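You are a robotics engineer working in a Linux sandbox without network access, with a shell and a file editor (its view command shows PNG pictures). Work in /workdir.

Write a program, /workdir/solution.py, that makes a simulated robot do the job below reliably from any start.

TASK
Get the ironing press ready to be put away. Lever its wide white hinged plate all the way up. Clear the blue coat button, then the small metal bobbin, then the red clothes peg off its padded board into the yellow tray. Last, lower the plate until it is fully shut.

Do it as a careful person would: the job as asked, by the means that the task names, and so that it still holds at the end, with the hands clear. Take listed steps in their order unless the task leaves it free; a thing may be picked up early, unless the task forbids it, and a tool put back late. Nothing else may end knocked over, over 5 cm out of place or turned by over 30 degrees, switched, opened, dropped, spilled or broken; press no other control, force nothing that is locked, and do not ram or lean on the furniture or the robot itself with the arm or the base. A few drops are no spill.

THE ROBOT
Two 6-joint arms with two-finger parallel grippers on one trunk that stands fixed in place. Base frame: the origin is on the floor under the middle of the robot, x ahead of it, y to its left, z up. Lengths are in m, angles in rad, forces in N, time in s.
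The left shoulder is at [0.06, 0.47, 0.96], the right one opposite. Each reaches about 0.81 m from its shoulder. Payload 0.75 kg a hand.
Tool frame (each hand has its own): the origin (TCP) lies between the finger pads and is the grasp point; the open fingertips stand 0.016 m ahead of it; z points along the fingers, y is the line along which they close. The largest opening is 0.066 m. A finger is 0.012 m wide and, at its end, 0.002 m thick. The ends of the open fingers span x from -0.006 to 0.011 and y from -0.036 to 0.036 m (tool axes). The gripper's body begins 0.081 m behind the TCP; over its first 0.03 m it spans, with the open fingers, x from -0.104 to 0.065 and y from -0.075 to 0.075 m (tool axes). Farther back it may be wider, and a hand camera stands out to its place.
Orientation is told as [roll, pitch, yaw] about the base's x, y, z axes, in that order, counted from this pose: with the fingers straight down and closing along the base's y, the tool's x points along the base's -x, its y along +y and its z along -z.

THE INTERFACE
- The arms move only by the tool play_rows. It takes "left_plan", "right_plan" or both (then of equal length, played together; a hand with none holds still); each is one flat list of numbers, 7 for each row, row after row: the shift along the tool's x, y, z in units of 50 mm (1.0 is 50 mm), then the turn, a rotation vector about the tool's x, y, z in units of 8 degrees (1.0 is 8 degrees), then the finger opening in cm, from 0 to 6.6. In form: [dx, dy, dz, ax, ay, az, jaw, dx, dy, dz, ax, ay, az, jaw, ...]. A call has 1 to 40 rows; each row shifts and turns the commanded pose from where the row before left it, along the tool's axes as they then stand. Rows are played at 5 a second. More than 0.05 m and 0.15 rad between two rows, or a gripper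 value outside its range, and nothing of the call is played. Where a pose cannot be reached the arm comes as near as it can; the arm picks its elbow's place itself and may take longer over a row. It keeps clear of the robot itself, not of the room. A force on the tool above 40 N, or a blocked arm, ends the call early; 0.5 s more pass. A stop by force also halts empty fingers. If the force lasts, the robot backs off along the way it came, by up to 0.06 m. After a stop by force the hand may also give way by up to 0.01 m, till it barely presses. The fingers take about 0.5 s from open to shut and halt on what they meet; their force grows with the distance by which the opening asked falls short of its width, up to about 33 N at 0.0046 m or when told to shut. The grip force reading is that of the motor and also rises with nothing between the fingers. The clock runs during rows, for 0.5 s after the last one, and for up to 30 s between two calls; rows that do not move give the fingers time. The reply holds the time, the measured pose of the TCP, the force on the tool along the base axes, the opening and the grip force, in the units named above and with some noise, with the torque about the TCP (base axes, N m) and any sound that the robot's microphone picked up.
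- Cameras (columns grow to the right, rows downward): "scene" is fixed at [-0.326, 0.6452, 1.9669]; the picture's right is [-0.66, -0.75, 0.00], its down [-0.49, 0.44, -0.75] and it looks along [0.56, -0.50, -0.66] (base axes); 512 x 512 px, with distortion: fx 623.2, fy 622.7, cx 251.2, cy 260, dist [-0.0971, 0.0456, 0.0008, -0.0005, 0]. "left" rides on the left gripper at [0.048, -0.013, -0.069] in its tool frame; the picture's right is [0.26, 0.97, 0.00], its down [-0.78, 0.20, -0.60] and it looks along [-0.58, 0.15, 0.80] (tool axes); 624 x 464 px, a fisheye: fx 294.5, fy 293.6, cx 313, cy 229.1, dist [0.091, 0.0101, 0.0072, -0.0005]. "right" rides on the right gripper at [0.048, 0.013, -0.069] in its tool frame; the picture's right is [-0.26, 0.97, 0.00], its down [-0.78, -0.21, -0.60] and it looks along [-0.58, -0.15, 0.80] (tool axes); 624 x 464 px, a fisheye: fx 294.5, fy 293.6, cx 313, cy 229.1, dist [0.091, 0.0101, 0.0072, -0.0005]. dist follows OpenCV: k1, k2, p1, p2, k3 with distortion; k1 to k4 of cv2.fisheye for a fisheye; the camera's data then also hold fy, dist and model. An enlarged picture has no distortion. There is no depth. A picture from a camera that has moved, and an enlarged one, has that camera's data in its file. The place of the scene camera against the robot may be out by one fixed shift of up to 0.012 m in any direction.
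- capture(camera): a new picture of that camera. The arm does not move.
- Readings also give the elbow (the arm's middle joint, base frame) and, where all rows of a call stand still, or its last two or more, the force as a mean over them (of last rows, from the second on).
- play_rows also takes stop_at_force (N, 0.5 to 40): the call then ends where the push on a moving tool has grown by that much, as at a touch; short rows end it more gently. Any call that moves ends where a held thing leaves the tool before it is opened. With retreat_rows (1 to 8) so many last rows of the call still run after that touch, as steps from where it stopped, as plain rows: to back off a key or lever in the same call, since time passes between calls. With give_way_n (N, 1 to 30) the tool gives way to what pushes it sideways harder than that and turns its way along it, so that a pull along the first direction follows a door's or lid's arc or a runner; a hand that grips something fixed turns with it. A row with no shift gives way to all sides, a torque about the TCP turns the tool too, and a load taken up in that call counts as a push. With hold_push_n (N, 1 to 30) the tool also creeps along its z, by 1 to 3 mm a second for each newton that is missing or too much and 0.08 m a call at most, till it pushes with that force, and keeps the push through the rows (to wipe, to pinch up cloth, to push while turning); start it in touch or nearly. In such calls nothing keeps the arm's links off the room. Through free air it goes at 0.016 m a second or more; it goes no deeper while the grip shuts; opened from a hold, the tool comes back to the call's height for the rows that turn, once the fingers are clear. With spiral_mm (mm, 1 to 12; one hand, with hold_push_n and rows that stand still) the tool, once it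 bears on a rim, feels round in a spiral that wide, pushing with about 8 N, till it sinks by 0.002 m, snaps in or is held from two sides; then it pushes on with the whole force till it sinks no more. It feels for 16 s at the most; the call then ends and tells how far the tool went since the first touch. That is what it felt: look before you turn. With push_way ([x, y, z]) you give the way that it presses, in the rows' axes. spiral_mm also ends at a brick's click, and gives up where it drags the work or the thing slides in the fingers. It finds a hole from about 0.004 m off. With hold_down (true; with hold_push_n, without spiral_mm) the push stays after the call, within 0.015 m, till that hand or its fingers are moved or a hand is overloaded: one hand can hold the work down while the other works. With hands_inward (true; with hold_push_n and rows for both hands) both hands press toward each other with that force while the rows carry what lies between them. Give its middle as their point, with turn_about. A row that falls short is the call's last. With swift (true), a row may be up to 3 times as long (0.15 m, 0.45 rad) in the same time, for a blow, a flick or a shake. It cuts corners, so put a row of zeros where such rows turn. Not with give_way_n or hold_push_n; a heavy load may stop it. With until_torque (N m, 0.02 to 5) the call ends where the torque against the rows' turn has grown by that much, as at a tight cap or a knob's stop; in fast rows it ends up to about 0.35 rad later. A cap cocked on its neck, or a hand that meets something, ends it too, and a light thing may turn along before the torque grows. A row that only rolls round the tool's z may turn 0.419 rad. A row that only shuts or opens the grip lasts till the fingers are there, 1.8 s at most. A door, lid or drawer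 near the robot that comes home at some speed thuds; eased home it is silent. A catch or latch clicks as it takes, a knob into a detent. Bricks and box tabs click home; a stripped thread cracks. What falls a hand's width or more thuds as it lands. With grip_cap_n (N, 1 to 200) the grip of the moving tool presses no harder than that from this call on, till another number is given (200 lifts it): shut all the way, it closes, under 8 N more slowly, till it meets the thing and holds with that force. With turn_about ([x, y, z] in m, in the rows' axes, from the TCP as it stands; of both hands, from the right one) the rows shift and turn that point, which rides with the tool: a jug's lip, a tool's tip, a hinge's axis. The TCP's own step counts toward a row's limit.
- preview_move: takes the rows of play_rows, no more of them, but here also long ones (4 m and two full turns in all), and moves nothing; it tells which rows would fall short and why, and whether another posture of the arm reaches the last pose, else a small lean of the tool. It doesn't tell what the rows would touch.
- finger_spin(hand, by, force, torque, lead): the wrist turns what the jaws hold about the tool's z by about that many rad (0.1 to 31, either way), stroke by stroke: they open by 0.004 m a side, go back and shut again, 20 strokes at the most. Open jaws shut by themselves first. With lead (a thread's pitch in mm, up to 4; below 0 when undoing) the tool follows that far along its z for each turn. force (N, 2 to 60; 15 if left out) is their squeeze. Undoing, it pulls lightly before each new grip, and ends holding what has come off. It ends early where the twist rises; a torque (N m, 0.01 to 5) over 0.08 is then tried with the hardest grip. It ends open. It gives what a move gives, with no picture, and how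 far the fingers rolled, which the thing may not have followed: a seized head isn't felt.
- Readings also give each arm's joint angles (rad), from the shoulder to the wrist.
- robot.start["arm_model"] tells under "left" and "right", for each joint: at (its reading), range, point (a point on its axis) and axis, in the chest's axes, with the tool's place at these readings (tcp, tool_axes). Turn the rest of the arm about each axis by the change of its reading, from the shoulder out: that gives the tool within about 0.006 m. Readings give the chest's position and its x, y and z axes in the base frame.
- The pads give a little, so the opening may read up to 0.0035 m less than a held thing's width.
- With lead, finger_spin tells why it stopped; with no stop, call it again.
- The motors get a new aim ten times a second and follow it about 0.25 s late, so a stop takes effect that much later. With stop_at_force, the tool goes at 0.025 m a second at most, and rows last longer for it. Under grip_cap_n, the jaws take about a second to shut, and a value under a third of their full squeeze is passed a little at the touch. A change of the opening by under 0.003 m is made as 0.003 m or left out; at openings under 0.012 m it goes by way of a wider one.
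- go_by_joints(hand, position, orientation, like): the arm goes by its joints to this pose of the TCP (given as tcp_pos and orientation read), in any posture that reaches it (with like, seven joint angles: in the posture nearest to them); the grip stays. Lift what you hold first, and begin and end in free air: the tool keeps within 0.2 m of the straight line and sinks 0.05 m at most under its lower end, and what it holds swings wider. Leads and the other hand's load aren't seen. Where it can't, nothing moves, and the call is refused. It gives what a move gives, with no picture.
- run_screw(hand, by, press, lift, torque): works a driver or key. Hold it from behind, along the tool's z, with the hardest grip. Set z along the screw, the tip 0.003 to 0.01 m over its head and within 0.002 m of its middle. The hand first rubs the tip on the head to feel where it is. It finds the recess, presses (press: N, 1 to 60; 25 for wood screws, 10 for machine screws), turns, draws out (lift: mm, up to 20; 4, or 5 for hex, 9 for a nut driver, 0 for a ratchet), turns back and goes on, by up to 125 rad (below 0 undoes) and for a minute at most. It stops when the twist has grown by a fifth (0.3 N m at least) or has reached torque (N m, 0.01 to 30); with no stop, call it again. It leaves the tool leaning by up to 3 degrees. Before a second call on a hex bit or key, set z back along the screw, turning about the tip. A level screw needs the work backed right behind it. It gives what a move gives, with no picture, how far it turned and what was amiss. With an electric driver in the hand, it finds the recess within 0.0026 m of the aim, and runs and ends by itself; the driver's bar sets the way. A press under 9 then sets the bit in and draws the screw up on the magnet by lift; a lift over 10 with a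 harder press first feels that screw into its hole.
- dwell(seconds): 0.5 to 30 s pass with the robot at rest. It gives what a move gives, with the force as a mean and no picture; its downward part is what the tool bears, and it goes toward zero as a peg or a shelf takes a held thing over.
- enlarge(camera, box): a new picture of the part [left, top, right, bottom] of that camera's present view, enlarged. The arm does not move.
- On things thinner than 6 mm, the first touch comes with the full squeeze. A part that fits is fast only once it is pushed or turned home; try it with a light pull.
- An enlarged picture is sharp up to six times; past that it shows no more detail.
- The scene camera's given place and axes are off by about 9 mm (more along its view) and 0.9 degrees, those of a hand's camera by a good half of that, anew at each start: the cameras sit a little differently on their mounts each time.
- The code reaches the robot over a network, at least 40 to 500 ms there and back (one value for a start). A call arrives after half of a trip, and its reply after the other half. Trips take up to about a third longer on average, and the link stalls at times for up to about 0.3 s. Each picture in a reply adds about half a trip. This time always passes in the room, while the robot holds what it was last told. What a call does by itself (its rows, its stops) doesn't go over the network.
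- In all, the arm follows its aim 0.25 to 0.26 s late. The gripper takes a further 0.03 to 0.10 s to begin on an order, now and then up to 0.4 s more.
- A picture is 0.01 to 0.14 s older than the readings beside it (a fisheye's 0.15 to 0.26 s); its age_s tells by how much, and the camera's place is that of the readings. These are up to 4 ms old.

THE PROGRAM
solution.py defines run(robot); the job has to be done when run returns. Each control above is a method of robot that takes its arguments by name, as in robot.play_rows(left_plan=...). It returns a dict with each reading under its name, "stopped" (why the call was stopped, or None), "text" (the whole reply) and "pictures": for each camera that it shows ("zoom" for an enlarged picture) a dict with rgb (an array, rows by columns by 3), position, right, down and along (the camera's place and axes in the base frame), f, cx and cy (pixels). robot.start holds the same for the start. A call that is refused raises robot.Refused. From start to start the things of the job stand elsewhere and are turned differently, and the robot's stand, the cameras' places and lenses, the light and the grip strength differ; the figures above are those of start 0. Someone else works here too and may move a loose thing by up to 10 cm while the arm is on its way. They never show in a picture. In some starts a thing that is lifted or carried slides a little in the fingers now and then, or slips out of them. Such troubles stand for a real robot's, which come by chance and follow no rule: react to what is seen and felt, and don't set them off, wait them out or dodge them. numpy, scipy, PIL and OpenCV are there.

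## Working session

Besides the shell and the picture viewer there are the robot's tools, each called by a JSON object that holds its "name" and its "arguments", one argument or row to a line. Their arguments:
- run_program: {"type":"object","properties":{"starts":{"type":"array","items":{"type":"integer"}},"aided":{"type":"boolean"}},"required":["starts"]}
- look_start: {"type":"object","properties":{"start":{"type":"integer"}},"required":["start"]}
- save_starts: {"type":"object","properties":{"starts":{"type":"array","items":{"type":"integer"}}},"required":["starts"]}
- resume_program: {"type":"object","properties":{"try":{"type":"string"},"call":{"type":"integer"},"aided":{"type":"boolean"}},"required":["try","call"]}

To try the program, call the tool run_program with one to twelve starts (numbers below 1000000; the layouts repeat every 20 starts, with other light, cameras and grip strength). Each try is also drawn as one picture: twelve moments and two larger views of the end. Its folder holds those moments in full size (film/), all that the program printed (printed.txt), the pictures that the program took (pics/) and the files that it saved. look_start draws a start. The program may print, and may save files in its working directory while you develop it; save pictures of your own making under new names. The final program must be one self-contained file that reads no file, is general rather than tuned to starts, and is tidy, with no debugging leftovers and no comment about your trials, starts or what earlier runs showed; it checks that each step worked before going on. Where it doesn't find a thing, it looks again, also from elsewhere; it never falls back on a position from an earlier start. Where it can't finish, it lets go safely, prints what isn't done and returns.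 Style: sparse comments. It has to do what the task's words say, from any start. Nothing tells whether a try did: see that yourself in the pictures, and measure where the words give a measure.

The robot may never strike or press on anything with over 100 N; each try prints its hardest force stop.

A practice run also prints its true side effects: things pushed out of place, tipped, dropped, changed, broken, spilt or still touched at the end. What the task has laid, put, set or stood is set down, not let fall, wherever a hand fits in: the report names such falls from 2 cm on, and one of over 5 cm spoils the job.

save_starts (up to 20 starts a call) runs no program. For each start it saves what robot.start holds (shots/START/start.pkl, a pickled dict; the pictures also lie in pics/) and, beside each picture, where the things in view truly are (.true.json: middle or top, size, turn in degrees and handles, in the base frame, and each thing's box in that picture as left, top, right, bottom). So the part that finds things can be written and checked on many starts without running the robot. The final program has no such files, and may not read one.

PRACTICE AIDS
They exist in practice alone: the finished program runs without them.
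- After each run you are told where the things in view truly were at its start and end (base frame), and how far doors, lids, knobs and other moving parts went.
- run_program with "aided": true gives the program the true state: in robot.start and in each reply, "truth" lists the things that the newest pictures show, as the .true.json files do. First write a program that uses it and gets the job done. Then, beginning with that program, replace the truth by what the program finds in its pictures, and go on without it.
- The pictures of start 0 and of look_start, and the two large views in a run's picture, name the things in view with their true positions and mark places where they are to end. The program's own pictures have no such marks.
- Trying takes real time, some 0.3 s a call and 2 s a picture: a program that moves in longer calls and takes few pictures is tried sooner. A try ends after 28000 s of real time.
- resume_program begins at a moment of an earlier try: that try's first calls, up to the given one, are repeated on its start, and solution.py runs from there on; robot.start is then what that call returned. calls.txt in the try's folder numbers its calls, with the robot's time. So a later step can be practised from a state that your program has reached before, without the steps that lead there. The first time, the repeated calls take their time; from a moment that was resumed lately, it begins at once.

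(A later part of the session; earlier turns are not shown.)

```bash
cd /workdir; cat src/a_geom.py src/b_view.py src/c_press.py src/c_things.py; cat dev/wrap.py dev/sum.sh
```

```text
"""Open the ironing press, clear its board into the tray, and shut it again."""
from collections import namedtuple

import cv2
import numpy as np
from scipy.optimize import least_squares
from scipy.spatial.transform import Rotation

DEG = np.pi / 180
X, Y, Z = np.eye(3)
TOOL_DOWN = np.diag([-1.0, 1.0, -1.0])

# Fingertips in the tool frame.
TIP_Z, TIP_NEAR, TIP_FAR = 0.016, 0.0075, -0.0025
TIP = np.array([(TIP_NEAR + TIP_FAR) / 2, 0.0, TIP_Z])
OPEN = 0.066
TOOL_ERROR = np.array([0.005, 0.005, 0.005, 1.6 * DEG, 1.8 * DEG, 2.6 * DEG])

# The press in its own frame: origin in the middle of the board's top, x towards the hinge.
BOARD_X, BOARD_Y, BOARD_THICK, BOARD_ROUND = 0.14, 0.30, 0.022, 0.008
HINGE = np.array([0.18, 0.0, 0.065])
TABLE_Z = -0.085
PLATE_TRAVEL = 60 * DEG
AJAR = 25 * DEG  # assumed for what the plate hides, until its angle is measured

# The plate as it lies when shut, from the hinge.
BAR = np.array([-0.3646, 0.0, -0.032])
BAR_RADIUS, BAR_HALF = 0.009, 0.10
PLATE_LOW, PLATE_HIGH = np.array([-0.32, -0.30, -0.065]), np.array([-0.04, 0.30, -0.012])
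SHOE_DROOP = 1 * DEG


class Trouble(Exception):
    pass


def unit(v):
    v = np.asarray(v, float)
    return v / (np.linalg.norm(v, axis=-1, keepdims=True) + 1e-12)


def rot(vector):
    return Rotation.from_rotvec(vector).as_matrix()


def rotvec(matrix):
    return Rotation.from_matrix(matrix).as_rotvec()


def line(a, b, count):
    return np.linspace(np.asarray(a, float), np.asarray(b, float), count)


def leaning(heading, lean, spin=0.0):
    """Tool axes with the fingers down, leaning towards heading, and spun about the vertical."""
    return rot(Z * heading) @ rot(-Y * lean) @ rot(Z * spin) @ TOOL_DOWN


def read_pose(reply, hand):
    turn = Rotation.from_euler("xyz", reply[hand + "_orientation"]).as_matrix()
    return np.array(reply[hand + "_tcp_pos"], float), turn @ TOOL_DOWN


def true_pose(pose, error):
    """A read pose corrected by a shift (base axes) and a turn (tool axes)."""
    return pose[0] + error[:3], pose[1] @ rot(error[3:])


def box_distance(points, low, high):
    """Distance from a box, below zero inside it."""
    beyond = np.maximum(low - points, points - high)
    return np.linalg.norm(np.maximum(beyond, 0), axis=-1) + np.minimum(beyond.max(-1), 0)


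class Frame:
    """A level frame."""

    def __init__(self, origin, yaw):
        self.origin, self.yaw, self.axes = np.array(origin, float), yaw, rot(Z * yaw)

    def to_base(self, points):
        return np.asarray(points) @ self.axes.T + self.origin

    def to_local(self, points):
        return (np.asarray(points) - self.origin) @ self.axes


class Press(Frame):
    def __init__(self, origin, yaw, angle=None):
        super().__init__(origin, yaw)
        self.angle = angle

    def from_plate(self, points, angle):
        return self.to_base(np.asarray(points) @ rot(Y * angle).T + HINGE)

    def to_plate(self, points, angle):
        return (self.to_local(points) - HINGE) @ rot(Y * angle)

    def tangent(self, angle):
        """The way the bar goes as the plate opens."""
        return self.axes @ rot(Y * angle) @ unit(np.cross(Y, BAR))

    def angle_at(self, bar_point):
        arm = self.to_local(bar_point) - HINGE
        return np.arctan2(arm[2], -arm[0]) - np.arctan2(BAR[2], -BAR[0])


class View:
    """A hand camera's picture together with the tool pose it was taken from."""

    def __init__(self, picture, pose, opening, mount, error):
        self.picture, self.pose, self.opening = picture, pose, opening
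        self.mount, self.error = mount.copy(), error.copy()
        self.rgb = picture["rgb"].astype(np.float32)
        self.focal = np.array([picture["f"], picture.get("fy", picture["f"])])
        self.centre = np.array([picture["cx"], picture["cy"]])
        self.dist = picture["dist"] if picture.get("model") == "fisheye" else None
        u, _, vt = np.linalg.svd(np.array([picture[k] for k in ("right", "down", "along")]).T)
        self.seat = pose[1].T @ (np.array(picture["position"]) - pose[0]), pose[1].T @ u @ vt

    def camera_in_tool(self, mount=None):
        mount = self.mount if mount is None else mount
        return self.seat[0] + mount[:3], rot(mount[3:]) @ self.seat[1]

    def tool(self):
        return true_pose(self.pose, self.error)

    def camera(self, error=None):
        p, axes = true_pose(self.pose, self.error if error is None else error)
        place, turn = self.camera_in_tool()
        return p + axes @ place, axes @ turn

    def project(self, points, camera=None):
        place, axes = camera or self.camera()
        q = (np.asarray(points) - place) @ axes
        if self.dist is None:
            return q[..., :2] / np.maximum(q[..., 2:], 1e-6) * self.focal + self.centre
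        radius = np.linalg.norm(q[..., :2], axis=-1, keepdims=True) + 1e-12
        angle = np.minimum(np.arctan2(radius, q[..., 2:]), 1.5)
        return q[..., :2] / radius * self.bend(angle) * self.focal + self.centre

    def bend(self, angle):
        return angle * np.polyval([*self.dist[::-1], 1.0], angle ** 2)

    def rays(self, pixels):
        q = (np.asarray(pixels, float) - self.centre) / self.focal
        if self.dist is None:
            return unit(np.concatenate([q, np.ones_like(q[..., :1])], -1)) @ self.camera()[1].T
        angles = np.linspace(0, 1.5, 600)
        angle = np.interp(np.linalg.norm(q, axis=-1, keepdims=True), self.bend(angles), angles)
        return np.concatenate([unit(q) * np.sin(angle), np.cos(angle)], -1) @ self.camera()[1].T

    def on_level(self, pixels, height):
        place, rays = self.camera()[0], self.rays(pixels)
        return place + rays * (height - place[2]) / np.minimum(rays[..., 2:], -1e-3)

    def free(self):
        """Mask of the pixels that show neither the fingers nor the lens's dark corners."""
        height, width = self.rgb.shape[:2]
        mask = np.ones((height, width), np.float32)
        if self.dist is not None:
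            v, u = np.mgrid[:height, :width]
            mask[np.hypot(u - self.centre[0], v - self.centre[1]) > 1.2 * self.focal[0]] = 0
        for side in (-1, 1):
            hull = FINGER_HULL * [1, side, 1] + [0, side * self.opening / 2, 0]
            wires = np.concatenate([line(a, hull, 8).reshape(-1, 3) for a in hull[:, None] + 0 * hull])
            pixels = np.clip(self.project(wires, self.camera_in_tool()), -3000, 3000)
            cv2.fillConvexPoly(mask, cv2.convexHull(pixels.astype(np.int32)), 0)
        return cv2.erode(mask, np.ones((5, 5), np.uint8), borderValue=0)


FINGER_HULL = np.array([
    [TIP_NEAR, 0, TIP_Z], [TIP_FAR, 0, TIP_Z], [TIP_NEAR, 0.0015, TIP_Z],
    [-0.027, 0.006, -0.048], [0.0135, 0.029, -0.032], [0.022, 0.004, -0.048],
    [0.0, 0.05, -0.048], [-0.015, 0.02, -0.068], [0.02, 0.03, -0.068]])


def sample(image, pixels):
    pixels = np.asarray(pixels, np.float32)
    flat = pixels.reshape(-1, pixels.shape[-2], 2)
    values = cv2.remap(image, flat[..., 0], flat[..., 1], cv2.INTER_LINEAR)
    return values.reshape(pixels.shape[:-1] + image.shape[2:])


def blueness(rgb):
    return np.log((rgb[..., 2] + 8) / (rgb[..., 0] + 8))


def grey(rgb):
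    return rgb.mean(-1)


def find_edges(view, points, normals, reach, accept, camera=None, free=None, side=3.0):
    """Search across an expected outline; return the edge pixels, their normals and which count."""
    pixels = view.project(points, camera)
    across = unit(view.project(points + 1e-4 * normals, camera) - pixels)
    along = across[:, ::-1] * [1, -1]
    steps = np.arange(-reach - side, reach + side + 0.1, 0.5)
    track = pixels[:, None] + steps[:, None] * across[:, None]
    colours = np.mean([sample(view.rgb, track + k * along[:, None]) for k in (-2, -1, 0, 1, 2)], 0)
    colours = cv2.GaussianBlur(colours, (7, 1), 1.0)
    n = int(2 * side)
    inside, outside = colours[:, :-2 * n], colours[:, 2 * n:]
    slope = (colours[:, n + 1:1 - n] - colours[:, n - 1:-1 - n]) * unit(outside - inside)
    score = np.maximum(slope.sum(-1), 0) * accept(inside, outside)
    visible = sample(np.ones(view.rgb.shape[:2], np.float32) if free is None else free, track) > 0.99
    score *= visible[:, :-2 * n] & visible[:, 2 * n:]
    rows = np.arange(len(points))
    best = np.clip((score * (1 - 0.3 * (steps[n:-n] / reach) ** 2)).argmax(1), 1, score.shape[1] - 2)
    before, peak, after = (score[rows, best + k] for k in (-1, 0, 1))
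    good = (peak > 3) & (before > 0) & (after > 0) & (peak >= np.maximum(before, after))
    shift = 0.25 * (before - after) / np.minimum(before - 2 * peak + after, -1e-6)
    offset = steps[n:-n][best] + np.clip(shift, -0.25, 0.25)
    return pixels + offset[:, None] * across, across, good


def misfit(view, points, edges, camera):
    pixels, across, good = edges
    return ((view.project(points, camera) - pixels) * across).sum(1)[good]


def solve(residuals, guess, prior, spread, scale):
    """Least squares on softened pixel residuals with a Gaussian prior: the solution and its covariance."""
    def total(x):
        r = residuals(x) / scale
        return np.r_[np.sign(r) * np.sqrt(np.log1p(r * r)) * 0.6, (x - prior) / spread]
    fit = least_squares(total, guess, x_scale=spread, max_nfev=25)
    return fit.x, np.linalg.inv(fit.jac.T @ fit.jac)


def finger_outline(opening):
    points, normals = [], []
    for side in (-1, 1):
        flip, shift = np.array([1, side, 1]), Y * side * opening / 2
        near, far = np.array([TIP_NEAR, 0, TIP_Z]), np.array([TIP_FAR, 0, TIP_Z])
        inner, outer = np.array([-0.382, 0.098, -1]), np.array([0.124, 0.584, -1])
        for a, b in ((near - 0.002 * X, far + 0.002 * X),
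                     (far + 0.002 * inner, far + 0.02 * inner),
                     (near + 0.0015 * Y + 0.002 * outer, near + 0.0015 * Y + 0.018 * outer)):
            points.append(line(a, b, 10) * flip + shift)
            normals.append(np.tile(unit((b - a) * flip), (10, 1)))
    return np.concatenate(points), np.concatenate(normals)


def fit_mount(views):
    """Where the camera truly sits on its gripper, from the outlines of the fingertips."""
    def against_light(inside, outside):
        return (grey(inside) < 110) & (grey(outside) > 1.25 * grey(inside) + 15)

    mount, outlines = np.zeros(6), []
    for view in views:
        points, directions = finger_outline(view.opening)
        normals = unit(np.cross(directions, points - view.seat[0]))
        cores = np.array([0.002, 0.004, 0.0]) + Y * view.opening / 2
        cores = cores * np.stack([np.ones(len(points)), np.sign(points[:, 1]), np.ones(len(points))], 1)
        outlines.append((points, normals * np.sign(((points - cores) * normals).sum(1))[:, None]))
    spread = np.r_[[0.004] * 3, [0.3 * DEG] * 3]
    for reach, scale in ((24, 6), (12, 2), (5, 0.8), (3, 0.5)):
        edges = [find_edges(v, *o, reach * v.focal[0] / 300, against_light, v.camera_in_tool(mount))
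                 for v, o in zip(views, outlines)]

        def residuals(m):
            return np.concatenate([misfit(v, o[0], e, v.camera_in_tool(m))
                                   for v, o, e in zip(views, outlines, edges)])
        mount = solve(residuals, mount, 0, spread, scale)[0]
    return mount


def search_press(views):
    """Coarse pose of the board: a bluish oblong with less blue before it and at both ends."""
    step, w = 0.008, BOARD_Y
    strips = [(0, 0.04, -w, w), (0, 0.1, -w, 0.04 - w), (0, 0.1, w - 0.04, w),
              (-0.05, -0.01, -w, w), (0, 0.1, -w - 0.04, -w), (0, 0.1, w, w + 0.04)]
    layers = [np.dstack([np.clip(blueness(v.rgb), -0.25, 0.3), np.ones(v.rgb.shape[:2])]) * v.free()[..., None]
              for v in views]
    grid = np.stack(np.meshgrid(np.arange(0.0, 1.0, step), np.arange(-0.9, 0.9, step), [0.0], indexing="ij"), -1)[:, :, 0]
    best = (0.4, None)
    for height in np.arange(0.74, 1.02, 0.02):
        for yaw in np.arange(-24, 25, 6) * DEG:
            points = Press(Z * height, yaw).to_base(grid)
            score = 0
            for view, layer in zip(views, layers):
                sums = cv2.integral(sample(layer, view.project(points)))
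                means = np.array([strip_mean(sums, np.round(np.array(strip) / step).astype(int)) for strip in strips])
                score = score + np.tanh(np.nan_to_num(means[:3] - means[3:]) / 0.15).mean(0) / len(views)
            i = np.unravel_index(score.argmax(), score.shape)
            if score[i] > best[0]:
                best = (score[i], Press(points[i] + rot(Z * yaw) @ X * BOARD_X, yaw, AJAR))
    return best[1]


def strip_mean(sums, strip):
    """Mean of the seen values in a box of these offsets around every cell of an integral image."""
    rows, columns = (np.clip(np.arange(n - 1) + ends[:, None], 0, n - 1)
                     for n, ends in zip(sums.shape, strip.reshape(2, 2)))
    band = sums[rows[1]] - sums[rows[0]]
    total, seen = np.moveaxis(band[:, columns[1]] - band[:, columns[0]], -1, 0)
    return np.where(seen > 0.25 * np.prod(strip[1::2] - strip[::2]), total / np.maximum(seen, 1), np.nan)


def hidden_by_plate(press, eye, points):
    """Which points the shoe and its hood hide, or nearly hide, from the eye."""
    a, b = press.to_plate(eye, press.angle), press.to_plate(points, press.angle)
    along = np.where(abs(b - a) < 1e-9, 1e-9, b - a)
    low, high = (PLATE_LOW - 0.008 - a) / along, (PLATE_HIGH + 0.008 - a) / along
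    enter, leave = np.minimum(low, high).max(-1), np.maximum(low, high).min(-1)
    return (enter < leave) & (enter < 1) & (leave > 0)


def board_outline(press, eye):
    """Points and normals of the rounded board's silhouette, in the press's frame."""
    seen_from = press.to_local(eye)
    x, y = BOARD_X - BOARD_ROUND, BOARD_Y - BOARD_ROUND
    points, normals = [], []
    for a, b, out, count in (([-x, -y, 0], [-x, y, 0], -X, 60), ([-x, y, 0], [x, y, 0], Y, 40),
                             ([-x, -y, 0], [x, -y, 0], -Y, 40), ([x, -y, 0], [x, y, 0], X, 40)):
        core = line(a, b, count + 4)[2:-2] - BOARD_ROUND * Z
        if (seen_from - core[0]) @ out > BOARD_ROUND:
            core[:, 2] = BOARD_ROUND - BOARD_THICK
        normal = unit(np.cross(np.subtract(b, a), core - seen_from))
        normal *= np.sign(normal @ out)[:, None]
        points.append(core + BOARD_ROUND * normal)
        normals.append(normal)
    return np.concatenate(points), np.concatenate(normals)


def leaves_board(inside, outside):
    return (blueness(inside) - blueness(outside) > 0.06) & (grey(outside) > 0.5 * grey(inside))


def board_edges(view, press, reach, free):
    eye = view.camera()[0]
    points, normals = board_outline(press, eye)
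    pixels, across, good = find_edges(view, press.to_base(points), normals @ press.axes.T, reach, leaves_board, free=free)
    return points, (pixels, across, good & ~hidden_by_plate(press, eye, press.to_base(points)))


def fit_press(views, press):
    """Fit the board's pose and each view's tool error; return the press and the edge points that agree."""
    masks = [view.free() for view in views]
    prior = np.concatenate([press.origin, [press.yaw]] + [view.error for view in views])
    spread = np.concatenate([[0.05, 0.05, 0.05, 0.2]] + [TOOL_ERROR] * len(views))
    x = prior
    for reach, scale in ((30, 8), (16, 3), (8, 1), (4, 0.6)):
        found = [board_edges(view, press, reach, mask) for view, mask in zip(views, masks)]

        def residuals(x):
            trial = Press(x[:3], x[3])
            return np.concatenate([misfit(view, trial.to_base(points), edges, view.camera(error))
                                   for view, (points, edges), error in zip(views, found, x[4:].reshape(-1, 6))])
        x = solve(residuals, x, prior, spread, scale)[0]
        press = Press(x[:3], x[3], press.angle)
        for view, error in zip(views, x[4:].reshape(-1, 6)):
            view.error = error
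    return press, np.sum(abs(residuals(x)) < 1)


def fit_error(view, press, prior, modes):
    """How much of each mode of tool error the board's outline shows, with the covariance; None if it doesn't fit."""
    free, amounts = view.free(), np.linalg.solve(modes, view.error - prior)
    first = np.clip(800 * np.linalg.norm(modes[3:]), 10, 30)
    for reach, scale in ((first, first / 4), (8, 2), (4, 0.7)):
        points, edges = board_edges(view, press, reach, free)

        def residuals(trial):
            return misfit(view, press.to_base(points), edges, view.camera(prior + modes @ trial))
        amounts, covariance = solve(residuals, amounts, 0, np.ones(6), scale)
        view.error = prior + modes @ amounts
    fit_error.n = np.sum(abs(residuals(amounts)) < 1), np.linalg.norm(amounts)  #dbg
    if np.sum(abs(residuals(amounts)) < 1) < 20 or np.linalg.norm(amounts) > 5:
        view.error = prior
        return None
    return amounts, covariance


def board_cover(view, press):
    """A function that tells how much of the board looks covered though a given plate would leave it bare."""
    grid = np.meshgrid(np.linspace(-0.12, 0.12, 13), np.linspace(-0.25, 0.25, 9), [0])
    points = press.to_base(np.stack(grid, -1).reshape(-1, 3))
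    pixels, eye = view.project(points), view.camera()[0]
    blue = sample(blueness(cv2.blur(view.rgb, (5, 5))), pixels)
    covered = (blue < np.percentile(blue, 80) - 0.15) & (sample(view.free(), pixels) > 0.99)
    return lambda trial: np.mean(covered & ~hidden_by_plate(trial, eye, points))


def plate_angle(views, press, low, high):
    """The plate's angle between two bounds, or None: its front shows a metal strip, a dark gap and the white hood."""
    angles = np.arange(low, high, 0.1 * DEG)
    heights = np.array([-0.077, -0.067, -0.059, -0.048, -0.040, -0.035, -0.030, -0.025])
    front = np.stack(np.broadcast_arrays(PLATE_LOW[0] + 0.003 * (heights[:, None] > -0.05),
                                         np.linspace(-0.27, 0.27, 40), heights[:, None]), -1)
    total, weight = 0, 1e-6
    for view in views:
        wrongly_bare = board_cover(view, press)
        pixels = view.project([press.from_plate(front, angle) for angle in angles])
        seen = (sample(view.free(), pixels) > 0.99).all(1)
        lights = sample(cv2.GaussianBlur(np.log(grey(view.rgb) + 20), (0, 0), 0.6), pixels)
        below, strip, gap, hood = lights[:, :2].max(1), lights[:, 2], lights[:, 3], lights[:, 4:].min(1)
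        eye = np.array([press.to_plate(view.camera()[0], angle) for angle in angles]) - PLATE_LOW
        from_below = np.clip(4 * eye[:, 2:] / eye[:, :1] - 0.5, 0, 1)
        fits = (from_below * (np.tanh(2 * (strip - below)) + np.tanh(2 * (hood - below)))
                + (1 - from_below) * (np.tanh(hood - gap) + np.tanh(2 * (hood - below)) / 2 + np.tanh(2 * (strip - gap)) / 4))
        wrong = np.array([wrongly_bare(Press(press.origin, press.yaw, angle)) for angle in angles])
        fits -= 4 * (wrong - wrong.min())[:, None]
        total, weight = total + (seen * fits).sum(1), weight + np.maximum(seen.sum(1), 8)
    score = total / weight
    plate_angle.score = score  #dbg
    best = score.argmax()
    return angles[best] + SHOE_DROOP * from_below[best, 0] if score[best] > 0.4 else None


def ramp(value, low, high):
    return np.clip((value - low) / (high - low), 0, 1)


def redness(rgb):
    return np.log((rgb[..., 0] + 8) / (rgb[..., 1] + 8))


def looks_blue(rgb, *_):
    return ramp(blueness(rgb), 0.5, 0.9)


def looks_red(rgb, *_):
    return ramp(redness(rgb), 0.5, 0.9)


def looks_yellow(rgb, *_):
    return ramp(-blueness(rgb), 0.6, 1.0) * (1 - ramp(redness(rgb), 0.4, 0.6))


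def looks_metal(rgb, seen, step):
    """Neither blue nor red, and unlike the surface around it."""
    rgb = cv2.GaussianBlur(rgb, (0, 0), 0.0007 / step)
    filled = np.where(seen[..., None], rgb, np.median(rgb[seen], 0)).astype(np.uint8)
    around = cv2.medianBlur(filled, int(0.03 / step) * 2 + 1).astype(np.float32)
    unlike = abs(np.log((grey(rgb) + 8) / (grey(around) + 8))) + 2 * abs(blueness(rgb) - blueness(around))
    coloured = cv2.dilate(np.maximum(looks_blue(rgb), looks_red(rgb)), np.ones((int(0.004 / step) | 1,) * 2))
    return ramp(unlike, 0.15, 0.55) * (1 - coloured)


Kind = namedtuple("Kind", "name size round looks least_score")
BUTTON = Kind("blue coat button", np.array([0.022, 0.022, 0.004]), True, looks_blue, 0.35)
BOBBIN = Kind("metal bobbin", np.array([0.021, 0.021, 0.012]), True, looks_metal, 0.45)
PEG = Kind("red clothes peg", np.array([0.074, 0.014, 0.011]), False, looks_red, 0.25)
TRAY = Kind("yellow tray", np.array([0.130, 0.100, 0.022]), False, looks_yellow, 0.4)
LOOSE = BUTTON, BOBBIN, PEG


class Thing(Frame):
    """A thing's origin is the middle of its foot; x runs along its length."""

    def __init__(self, kind, origin, yaw, score=1.0):
        super().__init__(origin, yaw)
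        self.kind, self.score = kind, score

    def distance(self, points):
        local, size = self.to_local(points), self.kind.size
        if self.kind.round:
            local = np.stack([np.hypot(local[..., 0], local[..., 1]), 0 * local[..., 1], local[..., 2]], -1)
        return box_distance(local, size * [-0.5, -0.5, 0], size * [0.5, 0.5, 1])

    def outline(self):
        """Points around the thing's foot and top."""
        size, turns = self.kind.size, np.arange(8) * np.pi / 4
        ring = rot(np.outer(turns, Z)) @ X if self.kind.round else np.array([[x, y, 0] for x in np.linspace(-1, 1, 7) for y in (-1, 1)])
        return self.to_base(np.vstack([ring * size / 2, ring * size / 2 + size * Z]))


def template(kind, yaw, step):
    """Weights that sum to one on a thing's top view and to minus one on a rim around it."""
    rim = 0.008 + 0.05 * kind.size[0]
    reach = np.arange(int((np.hypot(*kind.size[:2]) / 2 + rim) / step) + 1) * step
    grid = np.stack(np.meshgrid(*[np.r_[-reach[:0:-1], reach]] * 2, [kind.size[2] / 2], indexing="ij"), -1)[:, :, 0]
    away = Thing(kind, np.zeros(3), yaw).distance(grid)
    inside, around = away <= 0, (away > 0) & (away < rim)
    return (inside / inside.sum() - around / around.sum()).astype(np.float32)


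def likely_yaws(evidence):
    outlines = cv2.findContours((evidence.T > 0).astype(np.uint8), cv2.RETR_EXTERNAL, cv2.CHAIN_APPROX_SIMPLE)[0]
    outlines = sorted(outlines, key=cv2.contourArea, reverse=True)[:3]
    large = [o for o in outlines if cv2.contourArea(o) > 0.2 * cv2.contourArea(outlines[0])]
    return [cv2.minAreaRect(o)[2] * DEG - turn for o in large for turn in (0, np.pi / 2)]


def locate(view, kind, centre, reach, surface):
    """Find a thing on the level of centre; surface tells which points of that level count."""
    step = max(0.0005, reach / 200, kind.size[1] / 80)
    across = np.arange(-reach - kind.size[0], reach + kind.size[0], step)
    grid = np.stack(np.meshgrid(across, across, [0], indexing="ij"), -1)[:, :, 0] + centre
    eye, free, layers = view.camera()[0], view.free(), []
    for height in (0.0015, kind.size[2] - 0.0015):
        points = grid + height * Z
        pixels = view.project(points)
        behind = eye + (points - eye) * (eye[2] - centre[2]) / max(eye[2] - centre[2] - height, 1e-3)
        seen = (sample(free, pixels) > 0.99) & surface(behind, eye)
        if not seen.any():
            return None
        layers.append(((kind.looks(sample(view.rgb, pixels), seen, step) - 0.5) * seen).astype(np.float32))
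    best, near = None, (abs(grid - centre) <= reach).all(-1)
    for yaw in [0.0] if kind.round else likely_yaws(layers[1]):
        scores = cv2.filter2D(np.min(layers, 0), -1, template(kind, yaw, step), borderType=cv2.BORDER_CONSTANT) * near
        peak = np.unravel_index(scores.argmax(), scores.shape)
        if scores[peak] > (best.score if best else kind.least_score):
            best = Thing(kind, grid[peak], yaw, scores[peak])
    return best




import pickle, time
np.set_printoptions(precision=1, suppress=True, linewidth=220)
class Log:
    def __init__(s, robot):
        s.r = robot; s.start = robot.start; s.Refused = robot.Refused; s.n = 0; s.truth = {}; s.save('start', {}, robot.start)
    def save(s, name, kw, rep):
        s.truth.update({t['name']: t for t in rep.get('truth', [])}); s.last = rep
        pickle.dump((name, kw, rep), open('rec%03d.pkl' % s.n, 'wb')); s.n += 1
    def __getattr__(s, name):
        def call(**kw):
            rep = getattr(s.r, name)(**kw); s.save(name, kw, rep)
            if rep.get('stopped') or 'out of reach' in rep['text']: print('  [%d] STOP'%(s.n-1), rep.get('stopped') or 'reach')
            return rep
        return call
import builtins, sys
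_p = builtins.print
_f = open("log.txt", "w")
def print(*a, **k): _p(*a, **k, file=_f, flush=True)
if 'run' in globals():
    _run = run
    def run(robot): _run(Log(robot))
#!/bin/bash
# compact summary of the logs of a run number
for d in /workdir/runs/$1_*; do echo "== $(basename $d)"; grep -v "true \[\|   view\|      tray\|held [2-4].\..* w .*bz\|touch\|hover\|lifted\|set down\|down True\|^down" $d/log.txt | cut -c1-100 | sed 's/ score.*//; s/(the readings.*//' ; done
```

{"name": "run_program", "arguments": {
  "starts": [2,5,8,11],
  "aided": true
}}

```text
start 2: the program ran to its end; ended at 321 s after 149 calls; force stops 1, the hardest at 60 N; side effects: none; picture: runs/019_start2/film.png
truly, at the start (base frame, m): ironing press plate middle [0.59, -0.09, 0.998], turned to 25.0 degrees (shut 0.0, open 60.0); coat button middle [0.52, -0.07, 0.887], turned 90.0 degrees; battery tray middle [0.371, 0.149, 0.811], turned -84.0 degrees; empty bobbin middle [0.51, 0.01, 0.891], turned 90.0 degrees; clothes peg middle [0.495, 0.1, 0.89], turned 90.0 degrees; sewing machine stitch dial middle [0.548, 0.48, 1.0], turned to 0.0 degrees (shut 0.0, open 180.0); red thread spool middle [0.64, 0.48, 1.106], turned 90.0 degrees; sewing machine handwheel middle [0.62, 0.418, 1.02], turned to 0.0 degrees (shut 0.0, open 360.0); sewing machine run switch middle [0.547, 0.48, 0.905], turned to -0.0 degrees (shut 0.0, open 50.0); bobbin winder spindle middle [0.63, 0.6, 1.083], turned to 0.0 degrees (shut 0.0, open 360.0); sewing machine winder switch middle [0.62, 0.66, 1.093], turned to -0.0 degrees (shut 0.0, open 50.0); sewing machine middle [0.595, 0.66, 0.97], turned -90.0 degrees
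truly, at the end (base frame, m): ironing press plate middle [0.585, -0.09, 0.93], turned to 2.8 degrees (shut 0.0, open 60.0); battery tray middle [0.371, 0.149, 0.811], turned -84.0 degrees
truly, parts that move: ironing press plate turns from 0 (shut) to 60 (open) degrees: 25 at the start, 2.8 to 25 on the way, 2.8 at the end; sewing machine stitch dial turns from 0 (shut) to 180 (open) degrees: 0 at the start, 0 to 0 on the way, 0 at the end; sewing machine handwheel turns from 0 (shut) to 360 (open) degrees: 0 at the start, 0 to 0 on the way, 0 at the end; sewing machine run switch turns from 0 (shut) to 50 (open) degrees: -0 at the start, -0 to -0 on the way, -0 at the end; bobbin winder spindle turns from 0 (shut) to 360 (open) degrees: 0 at the start, 0 to 0 on the way, 0 at the end; sewing machine winder switch turns from 0 (shut) to 50 (open) degrees: -0 at the start, -0 to -0 on the way, -0 at the end; ironing press heating shoe turns from -2 (shut) to 2 (open) degrees: 0.7 at the start, -0.1 to 1.5 on the way, -0.1 at the end; ironing press heat dial turns from 0 (shut) to 180 (open) degrees: 0 at the start, 0 to 0 on the way, 0 at the end

start 5: the program ran to its end; ended at 281 s after 178 calls; force stops 0; side effects: none; picture: runs/019_start5/film.png
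truly, at the start (base frame, m): ironing press plate middle [0.59, -0.09, 0.998], turned to 25.0 degrees (shut 0.0, open 60.0); coat button middle [0.52, -0.07, 0.887], turned 90.0 degrees; battery tray middle [0.374, 0.211, 0.811], turned -88.0 degrees; empty bobbin middle [0.51, 0.01, 0.891], turned 90.0 degrees; clothes peg middle [0.495, 0.1, 0.89], turned 90.0 degrees; sewing machine stitch dial middle [0.548, 0.48, 1.0], turned to 0.0 degrees (shut 0.0, open 180.0); red thread spool middle [0.64, 0.48, 1.106], turned 90.0 degrees; sewing machine handwheel middle [0.62, 0.418, 1.02], turned to 0.0 degrees (shut 0.0, open 360.0); sewing machine run switch middle [0.547, 0.48, 0.905], turned to -0.0 degrees (shut 0.0, open 50.0); bobbin winder spindle middle [0.63, 0.6, 1.083], turned to 0.0 degrees (shut 0.0, open 360.0); sewing machine winder switch middle [0.62, 0.66, 1.093], turned to -0.0 degrees (shut 0.0, open 50.0); sewing machine middle [0.595, 0.66, 0.97], turned -90.0 degrees
truly, at the end (base frame, m): ironing press plate middle [0.586, -0.09, 0.921], turned to -0.0 degrees (shut 0.0, open 60.0); coat button middle [0.385, 0.251, 0.806], turned 171.0 degrees; battery tray middle [0.37, 0.221, 0.811], turned -87.0 degrees; empty bobbin middle [0.387, 0.196, 0.81], turned 72.0 degrees; clothes peg middle [0.374, 0.21, 0.819], turned 127.0 degrees
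truly, parts that move: ironing press plate turns from 0 (shut) to 60 (open) degrees: 25 at the start, -0 to 58.5 on the way, -0 at the end; sewing machine stitch dial turns from 0 (shut) to 180 (open) degrees: 0 at the start, 0 to 0 on the way, 0 at the end; sewing machine handwheel turns from 0 (shut) to 360 (open) degrees: 0 at the start, 0 to 0 on the way, 0 at the end; sewing machine run switch turns from 0 (shut) to 50 (open) degrees: -0 at the start, -0 to -0 on the way, -0 at the end; bobbin winder spindle turns from 0 (shut) to 360 (open) degrees: 0 at the start, 0 to 0 on the way, 0 at the end; sewing machine winder switch turns from 0 (shut) to 50 (open) degrees: -0 at the start, -0 to -0 on the way, -0 at the end; ironing press heating shoe turns from -2 (shut) to 2 (open) degrees: 0.7 at the start, -0 to 1.2 on the way, -0 at the end; right sewing drawer slides from 0 (shut) to 320 (open) mm: 0 at the start, 0 to 0 on the way, 0 at the end

start 8: the program ran to its end; ended at 99 s after 53 calls; force stops 7, the hardest at 61 N; side effects: none; picture: runs/019_start8/film.png
truly, at the start (base frame, m): ironing press plate middle [0.59, -0.04, 0.998], turned to 25.0 degrees (shut 0.0, open 60.0); coat button middle [0.52, -0.02, 0.887], turned 90.0 degrees; battery tray middle [0.376, 0.127, 0.811], turned 91.0 degrees; empty bobbin middle [0.51, 0.06, 0.891], turned 90.0 degrees; clothes peg middle [0.495, 0.15, 0.89], turned 90.0 degrees; sewing machine stitch dial middle [0.548, 0.53, 1.0], turned to 0.0 degrees (shut 0.0, open 180.0); sewing machine handwheel middle [0.62, 0.468, 1.02], turned to 0.0 degrees (shut 0.0, open 360.0); red thread spool middle [0.64, 0.53, 1.106], turned 90.0 degrees; sewing machine run switch middle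 [0.547, 0.53, 0.905], turned to -0.0 degrees (shut 0.0, open 50.0); bobbin winder spindle middle [0.63, 0.65, 1.083], turned to 0.0 degrees (shut 0.0, open 360.0); sewing machine winder switch middle [0.62, 0.71, 1.093], turned to -0.0 degrees (shut 0.0, open 50.0); sewing machine middle [0.595, 0.71, 0.97], turned -90.0 degrees
truly, at the end (base frame, m): ironing press plate middle [0.585, -0.04, 0.929], turned to 2.6 degrees (shut 0.0, open 60.0); battery tray middle [0.376, 0.127, 0.811], turned 91.0 degrees; ironing press heat dial middle [0.477, 0.09, 0.834], turned to 0.0 degrees (shut 0.0, open 180.0)
truly, parts that move: ironing press plate turns from 0 (shut) to 60 (open) degrees: 25 at the start, 2.6 to 25 on the way, 2.6 at the end; sewing machine stitch dial turns from 0 (shut) to 180 (open) degrees: 0 at the start, 0 to 0 on the way, 0 at the end; sewing machine handwheel turns from 0 (shut) to 360 (open) degrees: 0 at the start, 0 to 0 on the way, 0 at the end; sewing machine run switch turns from 0 (shut) to 50 (open) degrees: -0 at the start, -0 to -0 on the way, -0 at the end; bobbin winder spindle turns from 0 (shut) to 360 (open) degrees: 0 at the start, 0 to 0 on the way, 0 at the end; sewing machine winder switch turns from 0 (shut) to 50 (open) degrees: -0 at the start, -0 to -0 on the way, -0 at the end; ironing press heat dial turns from 0 (shut) to 180 (open) degrees: 0 at the start, 0 to 0 on the way, 0 at the end; ironing press heating shoe turns from -2 (shut) to 2 (open) degrees: 1.1 at the start, -0.8 to 2.2 on the way, -0.8 at the end

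start 11: the program ran to its end; ended at 252 s after 149 calls; force stops 0; side effects: none; picture: runs/019_start11/film.png
truly, at the start (base frame, m): ironing press plate middle [0.54, -0.09, 0.998], turned to 25.0 degrees (shut 0.0, open 60.0); coat button middle [0.47, -0.07, 0.887], turned 90.0 degrees; battery tray middle [0.34, 0.11, 0.811], turned 90.0 degrees; empty bobbin middle [0.46, 0.01, 0.891], turned 90.0 degrees; clothes peg middle [0.445, 0.1, 0.89], turned 90.0 degrees; sewing machine stitch dial middle [0.498, 0.48, 1.0], turned to 0.0 degrees (shut 0.0, open 180.0); red thread spool middle [0.59, 0.48, 1.106], turned 90.0 degrees; sewing machine handwheel middle [0.57, 0.418, 1.02], turned to 0.0 degrees (shut 0.0, open 360.0); bobbin winder spindle middle [0.58, 0.6, 1.083], turned to 0.0 degrees (shut 0.0, open 360.0); sewing machine run switch middle [0.497, 0.48, 0.905], turned to -0.0 degrees (shut 0.0, open 50.0); sewing machine winder switch middle [0.57, 0.66, 1.093], turned to -0.0 degrees (shut 0.0, open 50.0); sewing machine middle [0.545, 0.66, 0.97], turned -90.0 degrees
truly, at the end (base frame, m): ironing press plate middle [0.536, -0.09, 0.921], turned to -0.0 degrees (shut 0.0, open 60.0); coat button middle [0.365, 0.089, 0.806], turned 117.0 degrees; battery tray middle [0.343, 0.115, 0.811], turned 91.0 degrees; empty bobbin middle [0.363, 0.143, 0.81], turned 156.0 degrees; clothes peg middle [0.326, 0.119, 0.809], turned 102.0 degrees; sewing machine stitch dial middle [0.498, 0.48, 1.0], turned to 0.0 degrees (shut 0.0, open 180.0); sewing machine handwheel middle [0.57, 0.418, 1.02], turned to 0.0 degrees (shut 0.0, open 360.0)
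truly, parts that move: ironing press plate turns from 0 (shut) to 60 (open) degrees: 25 at the start, -0 to 60 on the way, -0 at the end; sewing machine stitch dial turns from 0 (shut) to 180 (open) degrees: 0 at the start, 0 to 0 on the way, 0 at the end; sewing machine handwheel turns from 0 (shut) to 360 (open) degrees: 0 at the start, 0 to 0 on the way, 0 at the end; bobbin winder spindle turns from 0 (shut) to 360 (open) degrees: 0 at the start, 0 to 0 on the way, 0 at the end; sewing machine run switch turns from 0 (shut) to 50 (open) degrees: -0 at the start, -0 to -0 on the way, -0 at the end; sewing machine winder switch turns from 0 (shut) to 50 (open) degrees: -0 at the start, -0 to -0 on the way, -0 at the end; ironing press heat dial turns from 0 (shut) to 180 (open) degrees: 0 at the start, 0 to 0 on the way, 0 at the end; ironing press heating shoe turns from -2 (shut) to 2 (open) degrees: 0.7 at the start, 0 to 1.2 on the way, 0 at the end
```

```bash
cd /workdir; cut -c1-150 runs/019_start2/log.txt | head -60; echo; cut -c1-150 runs/019_start8/log.txt | head -50
```

```text
press [ 647.5 -105.6  782.3] 0.1 33.2 166 [-6.1  2.8  5.8]
  [7] STOP stopped in row 5 (right hand): the force on the tool passed its limit at 60 N (the readings are from after the stop); the commanded pose is
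  [11] STOP stopped in row 4 (right hand): the held thing left the tool; the commanded pose is now the measured one
left held 34.3 true 24.5 F [1 2 1] w 0.05 1.06 bz 0.887
   look: expected 33.2 seen 32.7 true 24.5 score 0.98
grip -0.20 held 32.9 true 10.4 F [4 4 2] w 0.0003 1.25 bz 0.887
grip -0.20 held 32.2 true 9.6 F [-8 -9 -2] w 0.0 1.25 bz 0.887
grip -0.20 held 31.6 true 7.9 F [4 4 1] w 0.0 1.26 bz 0.887
grip -0.20 held 30.7 true 6.1 F [0 0 2] w 0.0 1.26 bz 0.887
grip -0.20 held 29.9 true 3.6 F [9 8 3] w 0.0 1.26 bz 0.887
left held 30.2 true 2.9 F [ 3  2 -6] w 0.05 1.23 bz 0.887
   look: expected 32.7 seen None true 2.9 score -0.00
grip -0.20 held 33.2 true 2.9 F [-2 -3  2] w 0.0 1.25 bz 0.887
grip -0.20 held 32.4 true 2.9 F [-1 -1  2] w 0.0 1.25 bz 0.887
grip -0.20 held 31.6 true 2.9 F [-11 -10  -1] w 0.0 1.26 bz 0.887
grip -0.20 held 30.7 true 2.9 F [-6 -6  0] w 0.0003 1.26 bz 0.887
grip -0.20 held 30.5 true 2.9 F [10  9  0] w 0.0 1.26 bz 0.887
left held 31.9 true 2.9 F [ 0 -1 -8] w 0.0497 1.23 bz 0.887
   look: expected 32.7 seen None true 2.9 score -0.03
grip -0.20 held 33.5 true 2.9 F [-5 -4  0] w 0.0 1.24 bz 0.887
grip -0.20 held 32.3 true 2.9 F [-1 -1  1] w 0.0 1.25 bz 0.887
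grip -0.20 held 32.1 true 2.9 F [-1 -2 -5] w 0.0 1.25 bz 0.887
grip -0.20 held 31.7 true 2.9 F [-7 -7  0] w 0.0 1.24 bz 0.887
grip -0.20 held 30.2 true 2.9 F [1 0 3] w 0.0003 1.26 bz 0.887
left held 32.4 true 2.9 F [ 2  0 -8] w 0.0504 1.22 bz 0.887
   look: expected 32.7 seen None true 2.9 score -0.03
grip -0.20 held 33.3 true 2.9 F [0 0 3] w 0.0 1.25 bz 0.887
grip -0.20 held 32.7 true 2.9 F [-9 -9  0] w 0.0 1.25 bz 0.887
grip -0.20 held 31.8 true 2.9 F [ 2  0 -5] w 0.0 1.26 bz 0.887
grip -0.20 held 31.9 true 2.9 F [ 5  5 -3] w 0.0 1.25 bz 0.887
grip -0.20 held 29.9 true 2.9 F [-6 -6  1] w 0.0 1.26 bz 0.887
left held 32.1 true 2.8 F [ 0  1 -8] w 0.05 1.22 bz 0.887
   look: expected 32.7 seen None true 2.8 score -0.02
grip -0.20 held 33.2 true 2.8 F [-11 -12  -4] w 0.0 1.24 bz 0.887
grip -0.20 held 33.4 true 2.8 F [ 1  0 -6] w 0.0 1.25 bz 0.887
grip -0.20 held 31.5 true 2.8 F [4 4 4] w 0.0 1.26 bz 0.887
grip -0.20 held 31.4 true 2.8 F [-6 -6  0] w 0.0007 1.26 bz 0.887
grip -0.20 held 30.2 true 2.8 F [-3 -5  2] w 0.0 1.26 bz 0.887
left held 32.9 true 2.8 F [ 2 -1 -8] w 0.0497 1.22 bz 0.887
   look: expected 32.7 seen None true 2.8 score -0.03
Stopped because the plate would not go all the way up. Not done: raise the plate; put the blue coat button into the tray; put the metal bobbin into th

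press [653.1 -52.5 776.7] 0.6 33.5 154 [ 3.1 -1.6 -0.3]
  [7] STOP stopped in row 5 (right hand): the force on the tool passed its limit at 61 N (the readings are from after the stop); the commanded pose is
left held 35.9 true 22.2 F [-1 -3 -9] w 0.0501 0.93 bz 0.887
   look: expected 33.5 seen 29.9 true 22.2 score 0.93
  [14] STOP stopped in row 13 (right hand): the force on the tool passed its limit at 47 N (the readings are from after the stop); the commanded pose 
  [16] STOP stopped in row 4 (right hand): the force on the tool passed its limit at 52 N (the readings are from after the stop); the commanded pose i
left held 39.2 true 21.0 F [ -8 -20 -13] w 0.0501 0.96 bz 0.887
   look: expected 29.9 seen 28.5 true 21.0 score 0.93
  [24] STOP stopped in row 6 (right hand): the force on the tool passed its limit at 47 N (the readings are from after the stop); the commanded pose i
  [27] STOP stopped in row 4 (right hand): the held thing left the tool; the commanded pose is now the measured one
left held 31.4 true 19.2 F [0 3 1] w 0.0504 0.97 bz 0.887
   look: expected 28.5 seen 26.2 true 19.2 score 1.02
  [32] STOP stopped in row 7 (right hand): the force on the tool passed its limit at 50 N (the readings are from after the stop); the commanded pose i
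  [35] STOP stopped in row 6 (right hand): the held thing left the tool; the commanded pose is now the measured one
left held 30.4 true 15.3 F [1 3 2] w 0.0501 1.05 bz 0.887
   look: expected 26.2 seen 21.5 true 15.3 score 1.22
  [40] STOP stopped in row 6 (right hand): the force on the tool passed its limit at 58 N (the readings are from after the stop); the commanded pose i
  [43] STOP stopped in row 5 (right hand): the held thing left the tool; the commanded pose is now the measured one
left held 27.1 true 9.9 F [4 8 3] w 0.051 1.16 bz 0.887
   look: expected 21.5 seen 15.1 true 9.9 score 1.41
  [48] STOP stopped in row 6 (right hand): the force on the tool passed its limit at 45 N (the readings are from after the stop); the commanded pose i
left held 20.8 true 2.6 F [ 0 -3 -8] w 0.0504 1.28 bz 0.887
   look: expected 15.1 seen 6.5 true 2.6 score 1.36
Stopped because the plate would not go all the way up. Not done: raise the plate; put the blue coat button into the tray; put the metal bobbin into th
```

View /workdir/runs/019_start8/film.png

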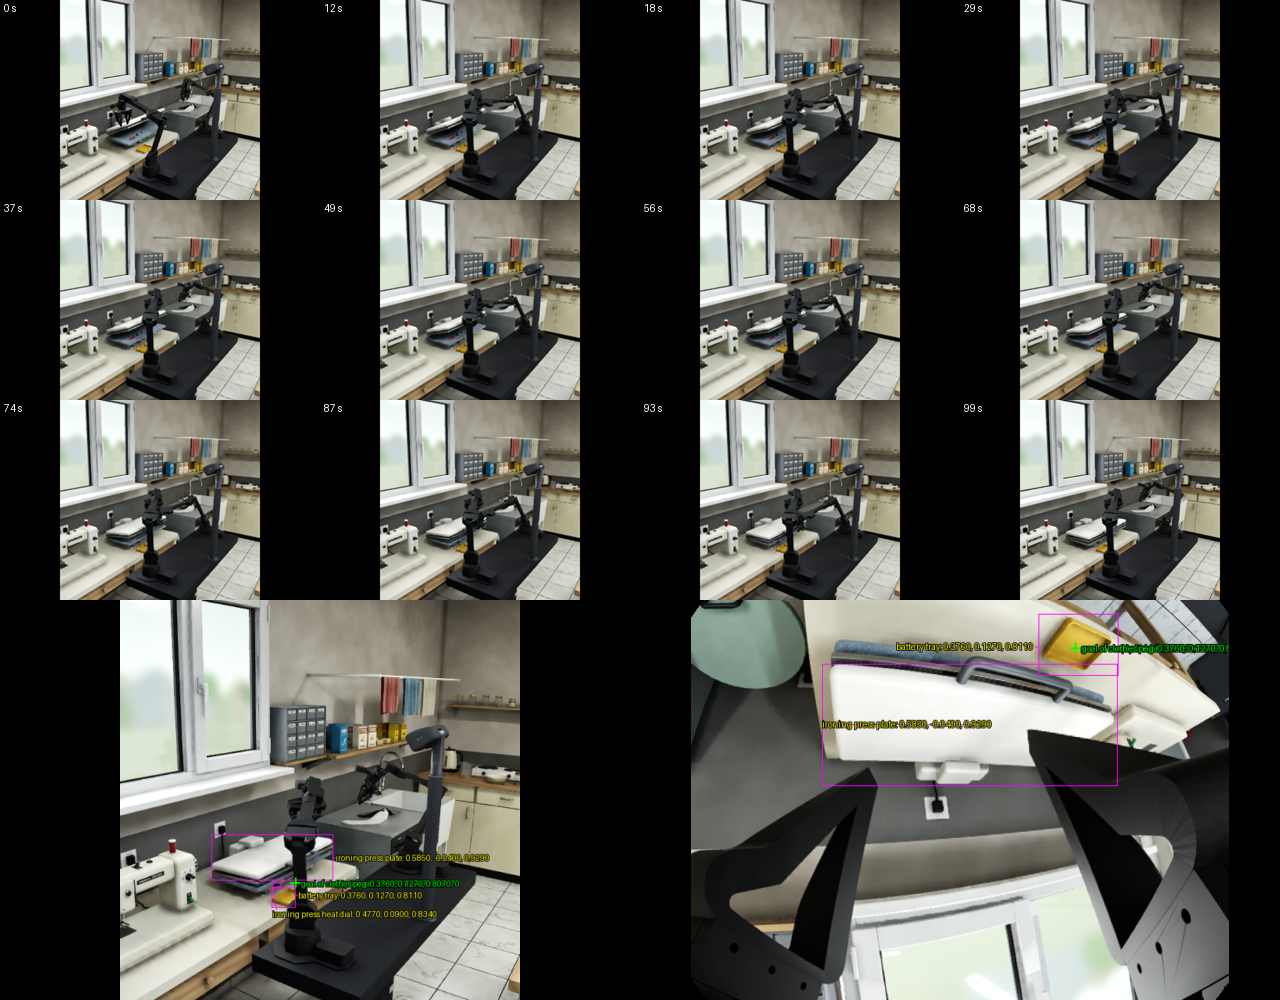

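```bash
cd /workdir; cat dev/replay.py dev/data.py; ls runs | tr '\n' ' '; head -1 runs/01[5-9]*/log.txt
```

```text
"""replay.py RUN: re-run the run's own solution.py on its recorded replies; cache every locate call and the arm/press state."""
import sys, glob, pickle, os, builtins, copy, numpy as np
def replay(run):
    fn='/workdir/dev/rp_%s.pkl'%run
    if os.path.exists(fn): return pickle.load(open(fn,'rb'))
    d='/workdir/runs/'+run; recs=[pickle.load(open(f,'rb')) for f in sorted(glob.glob(d+'/rec*.pkl'))]
    src=open(d+'/solution.py').read().split('import pickle, time')[0]; g={'print':lambda *a,**k:None,'__name__':'m'}; exec(src,g)
    out=dict(views={},state={},finds=[])
    class R:
        Refused=RuntimeError
        def __init__(s): s.start=recs[0][2]; s.n=0; s.truth={t['name']:t for t in s.start.get('truth',[])}
        def __getattr__(s,name):
            def call(**kw):
                out['state'][s.n]={a.hand:dict(bias=a.bias.copy(),pose=a.pose,angles=a.angles,mount=a.mount,error=a.error) for a in arms}
                s.n+=1; n,k,r=recs[s.n]; assert n==name,(s.n,n,name); s.truth.update({t['name']:t for t in r.get('truth',[])}); return r
            return call
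    r=R(); arms=[]; A=g['Arm']; init=A.__init__; view=A.view; views={}; loc=g['locate']; S=g['Scene']; si=S.__init__; scenes=[]
    def i2(s,*a): init(s,*a); arms.append(s)
    def v2(s,picture=None):
        v=view(s,picture); v.n=r.n if picture is None else s.hand; v.hand=s.hand; v.truth=dict(r.truth); views[v.n]=v; return v
    def s2(s,*a): si(s,*a); scenes.append(s)
    def l2(v,kind,centre,reach,surface):
        t=loc(v,kind,centre,reach,surface); out['finds'].append((v.n,kind.name,centre,reach,t and (t.origin,t.yaw,t.score))); return t
    A.__init__=i2; A.view=v2; g['locate']=l2; S.__init__=s2
    try: g['run'](r)
    except Exception as e: print('replay ended',r.n,repr(e)[:100])
    out['views']={k:dict(hand=v.hand,pose=v.pose,opening=v.opening,mount=v.mount,error=v.error,truth=v.truth) for k,v in views.items()}
    if scenes: out['press']=(scenes[0].press.origin,scenes[0].press.yaw)
    pickle.dump(out,open(fn,'wb')); return out
def views(run):
    from data import load, Press, DEG
    o=replay(run); V=load(run)
    for k,c in o['views'].items():
        if k in V: V[k].mount,V[k].error,V[k].truth=c['mount'],c['error'],c['truth']
    return V,Press(*o['press'],60*DEG),o
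import sys, glob, pickle, time; sys.path.insert(0,'/workdir/dev')
import os; os.system('cat /workdir/src/*.py > /workdir/dev/sol.py')
from sol import *
np.set_printoptions(precision=1, suppress=True, linewidth=200)
def load(run):
    run=glob.glob('/workdir/runs/'+run)[0]; out={}; last=None
    for f in sorted(glob.glob(run+'/rec*.pkl')):
        n,kw,r=pickle.load(open(f,'rb')); i=int(f[-7:-4])
        if 'left_tcp_pos' in r: last=r
        def mk(h,pic):
            v=View(pic,read_pose(last,h),last[h+'_width'],np.zeros(6),np.zeros(6)); v.hand=h; v.truth={t['name']:t for t in r.get('truth',[])}; v.rep=last; return v
        if n=='start':
            out['start']=r
            for h in ('left','right'):
                if h in r['pictures']: out[h]=mk(h,r['pictures'][h])
        elif n in('capture','enlarge') and kw['camera']!='scene': out[i]=mk(kw['camera'],list(r['pictures'].values())[0])
    return out
def show(ims,cols=3,w=None):
    ims=[np.clip(i,0,255).astype(np.uint8) for i in ims]
    if w: ims=[cv2.resize(i,(w,w*i.shape[0]//i.shape[1]),interpolation=cv2.INTER_AREA) for i in ims]
    H=max(i.shape[0] for i in ims); W=max(i.shape[1] for i in ims)
    ims=[np.pad(i,((0,H-i.shape[0]),(0,W-i.shape[1]),(0,0))) for i in ims]
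    while len(ims)%cols: ims.append(np.zeros_like(ims[0]))
    cv2.imwrite('/workdir/pics/v.png',np.vstack([np.hstack(ims[i:i+cols]) for i in range(0,len(ims),cols)])[:,:,::-1])
def dots(im,uv,col=(255,0,255),r=1):
    for u in np.asarray(uv).reshape(-1,2):
        if abs(u).max()<5000: cv2.circle(im,(int(round(u[0]*4)),int(round(u[1]*4))),r*4,col,-1,cv2.LINE_AA,2)
S7=[1,2,3,5,7,8,10,11,14,16,18,19]
002_start0 003_start0 004_start0 005_start0 006_start0 007_start1 007_start10 007_start11 007_start14 007_start16 007_start18 007_start19 007_start2 007_start3 007_start5 007_start7 007_start8 008_start1 008_start10 008_start7 009_start10 009_start3 009_start7 010_start10 010_start7 011_start10 012_start10 012_start7 013_start10 014_start10 014_start3 014_start5 015_start1 016_start1 017_start1 017_start3 018_start0 018_start1 018_start10 018_start7 019_start11 019_start2 019_start5 019_start8 ==> runs/015_start1/log.txt <==
press [518.3 -30.7 879.2] 1.791372315861609 25.80000000000004

==> runs/016_start1/log.txt <==

==> runs/017_start1/log.txt <==
press [517.4 -30.  878.8] 2.1547080228103246 25.900000000000038

==> runs/017_start3/log.txt <==
press [570.3 -28.6 878.7] 2.8220620433649724 25.30000000000004

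==> runs/018_start0/log.txt <==
press [583.3   7.8 883.4] -0.6109300371557154 25.00000000000004

==> runs/018_start1/log.txt <==
press [517.4 -30.  878.8] 2.1547080228103246 25.900000000000038

==> runs/018_start10/log.txt <==
press [572.1  15.2 878. ] 0.06804063885074182 25.50000000000004

==> runs/018_start7/log.txt <==
press [549.   -5.8 880.2] -1.4916215883189978 25.20000000000004

==> runs/019_start11/log.txt <==
press [537.8 -99.7 883.1] -1.9 25.0 172 [-1.1 -0.3  4.6]

==> runs/019_start2/log.txt <==
press [ 647.5 -105.6  782.3] 0.1 33.2 166 [-6.1  2.8  5.8]

==> runs/019_start5/log.txt <==
press [581.1 -96.9 872.4] -0.8 25.7 187 [0.3 5.  3.4]

==> runs/019_start8/log.txt <==
press [653.1 -52.5 776.7] 0.6 33.5 154 [ 3.1 -1.6 -0.3]
```

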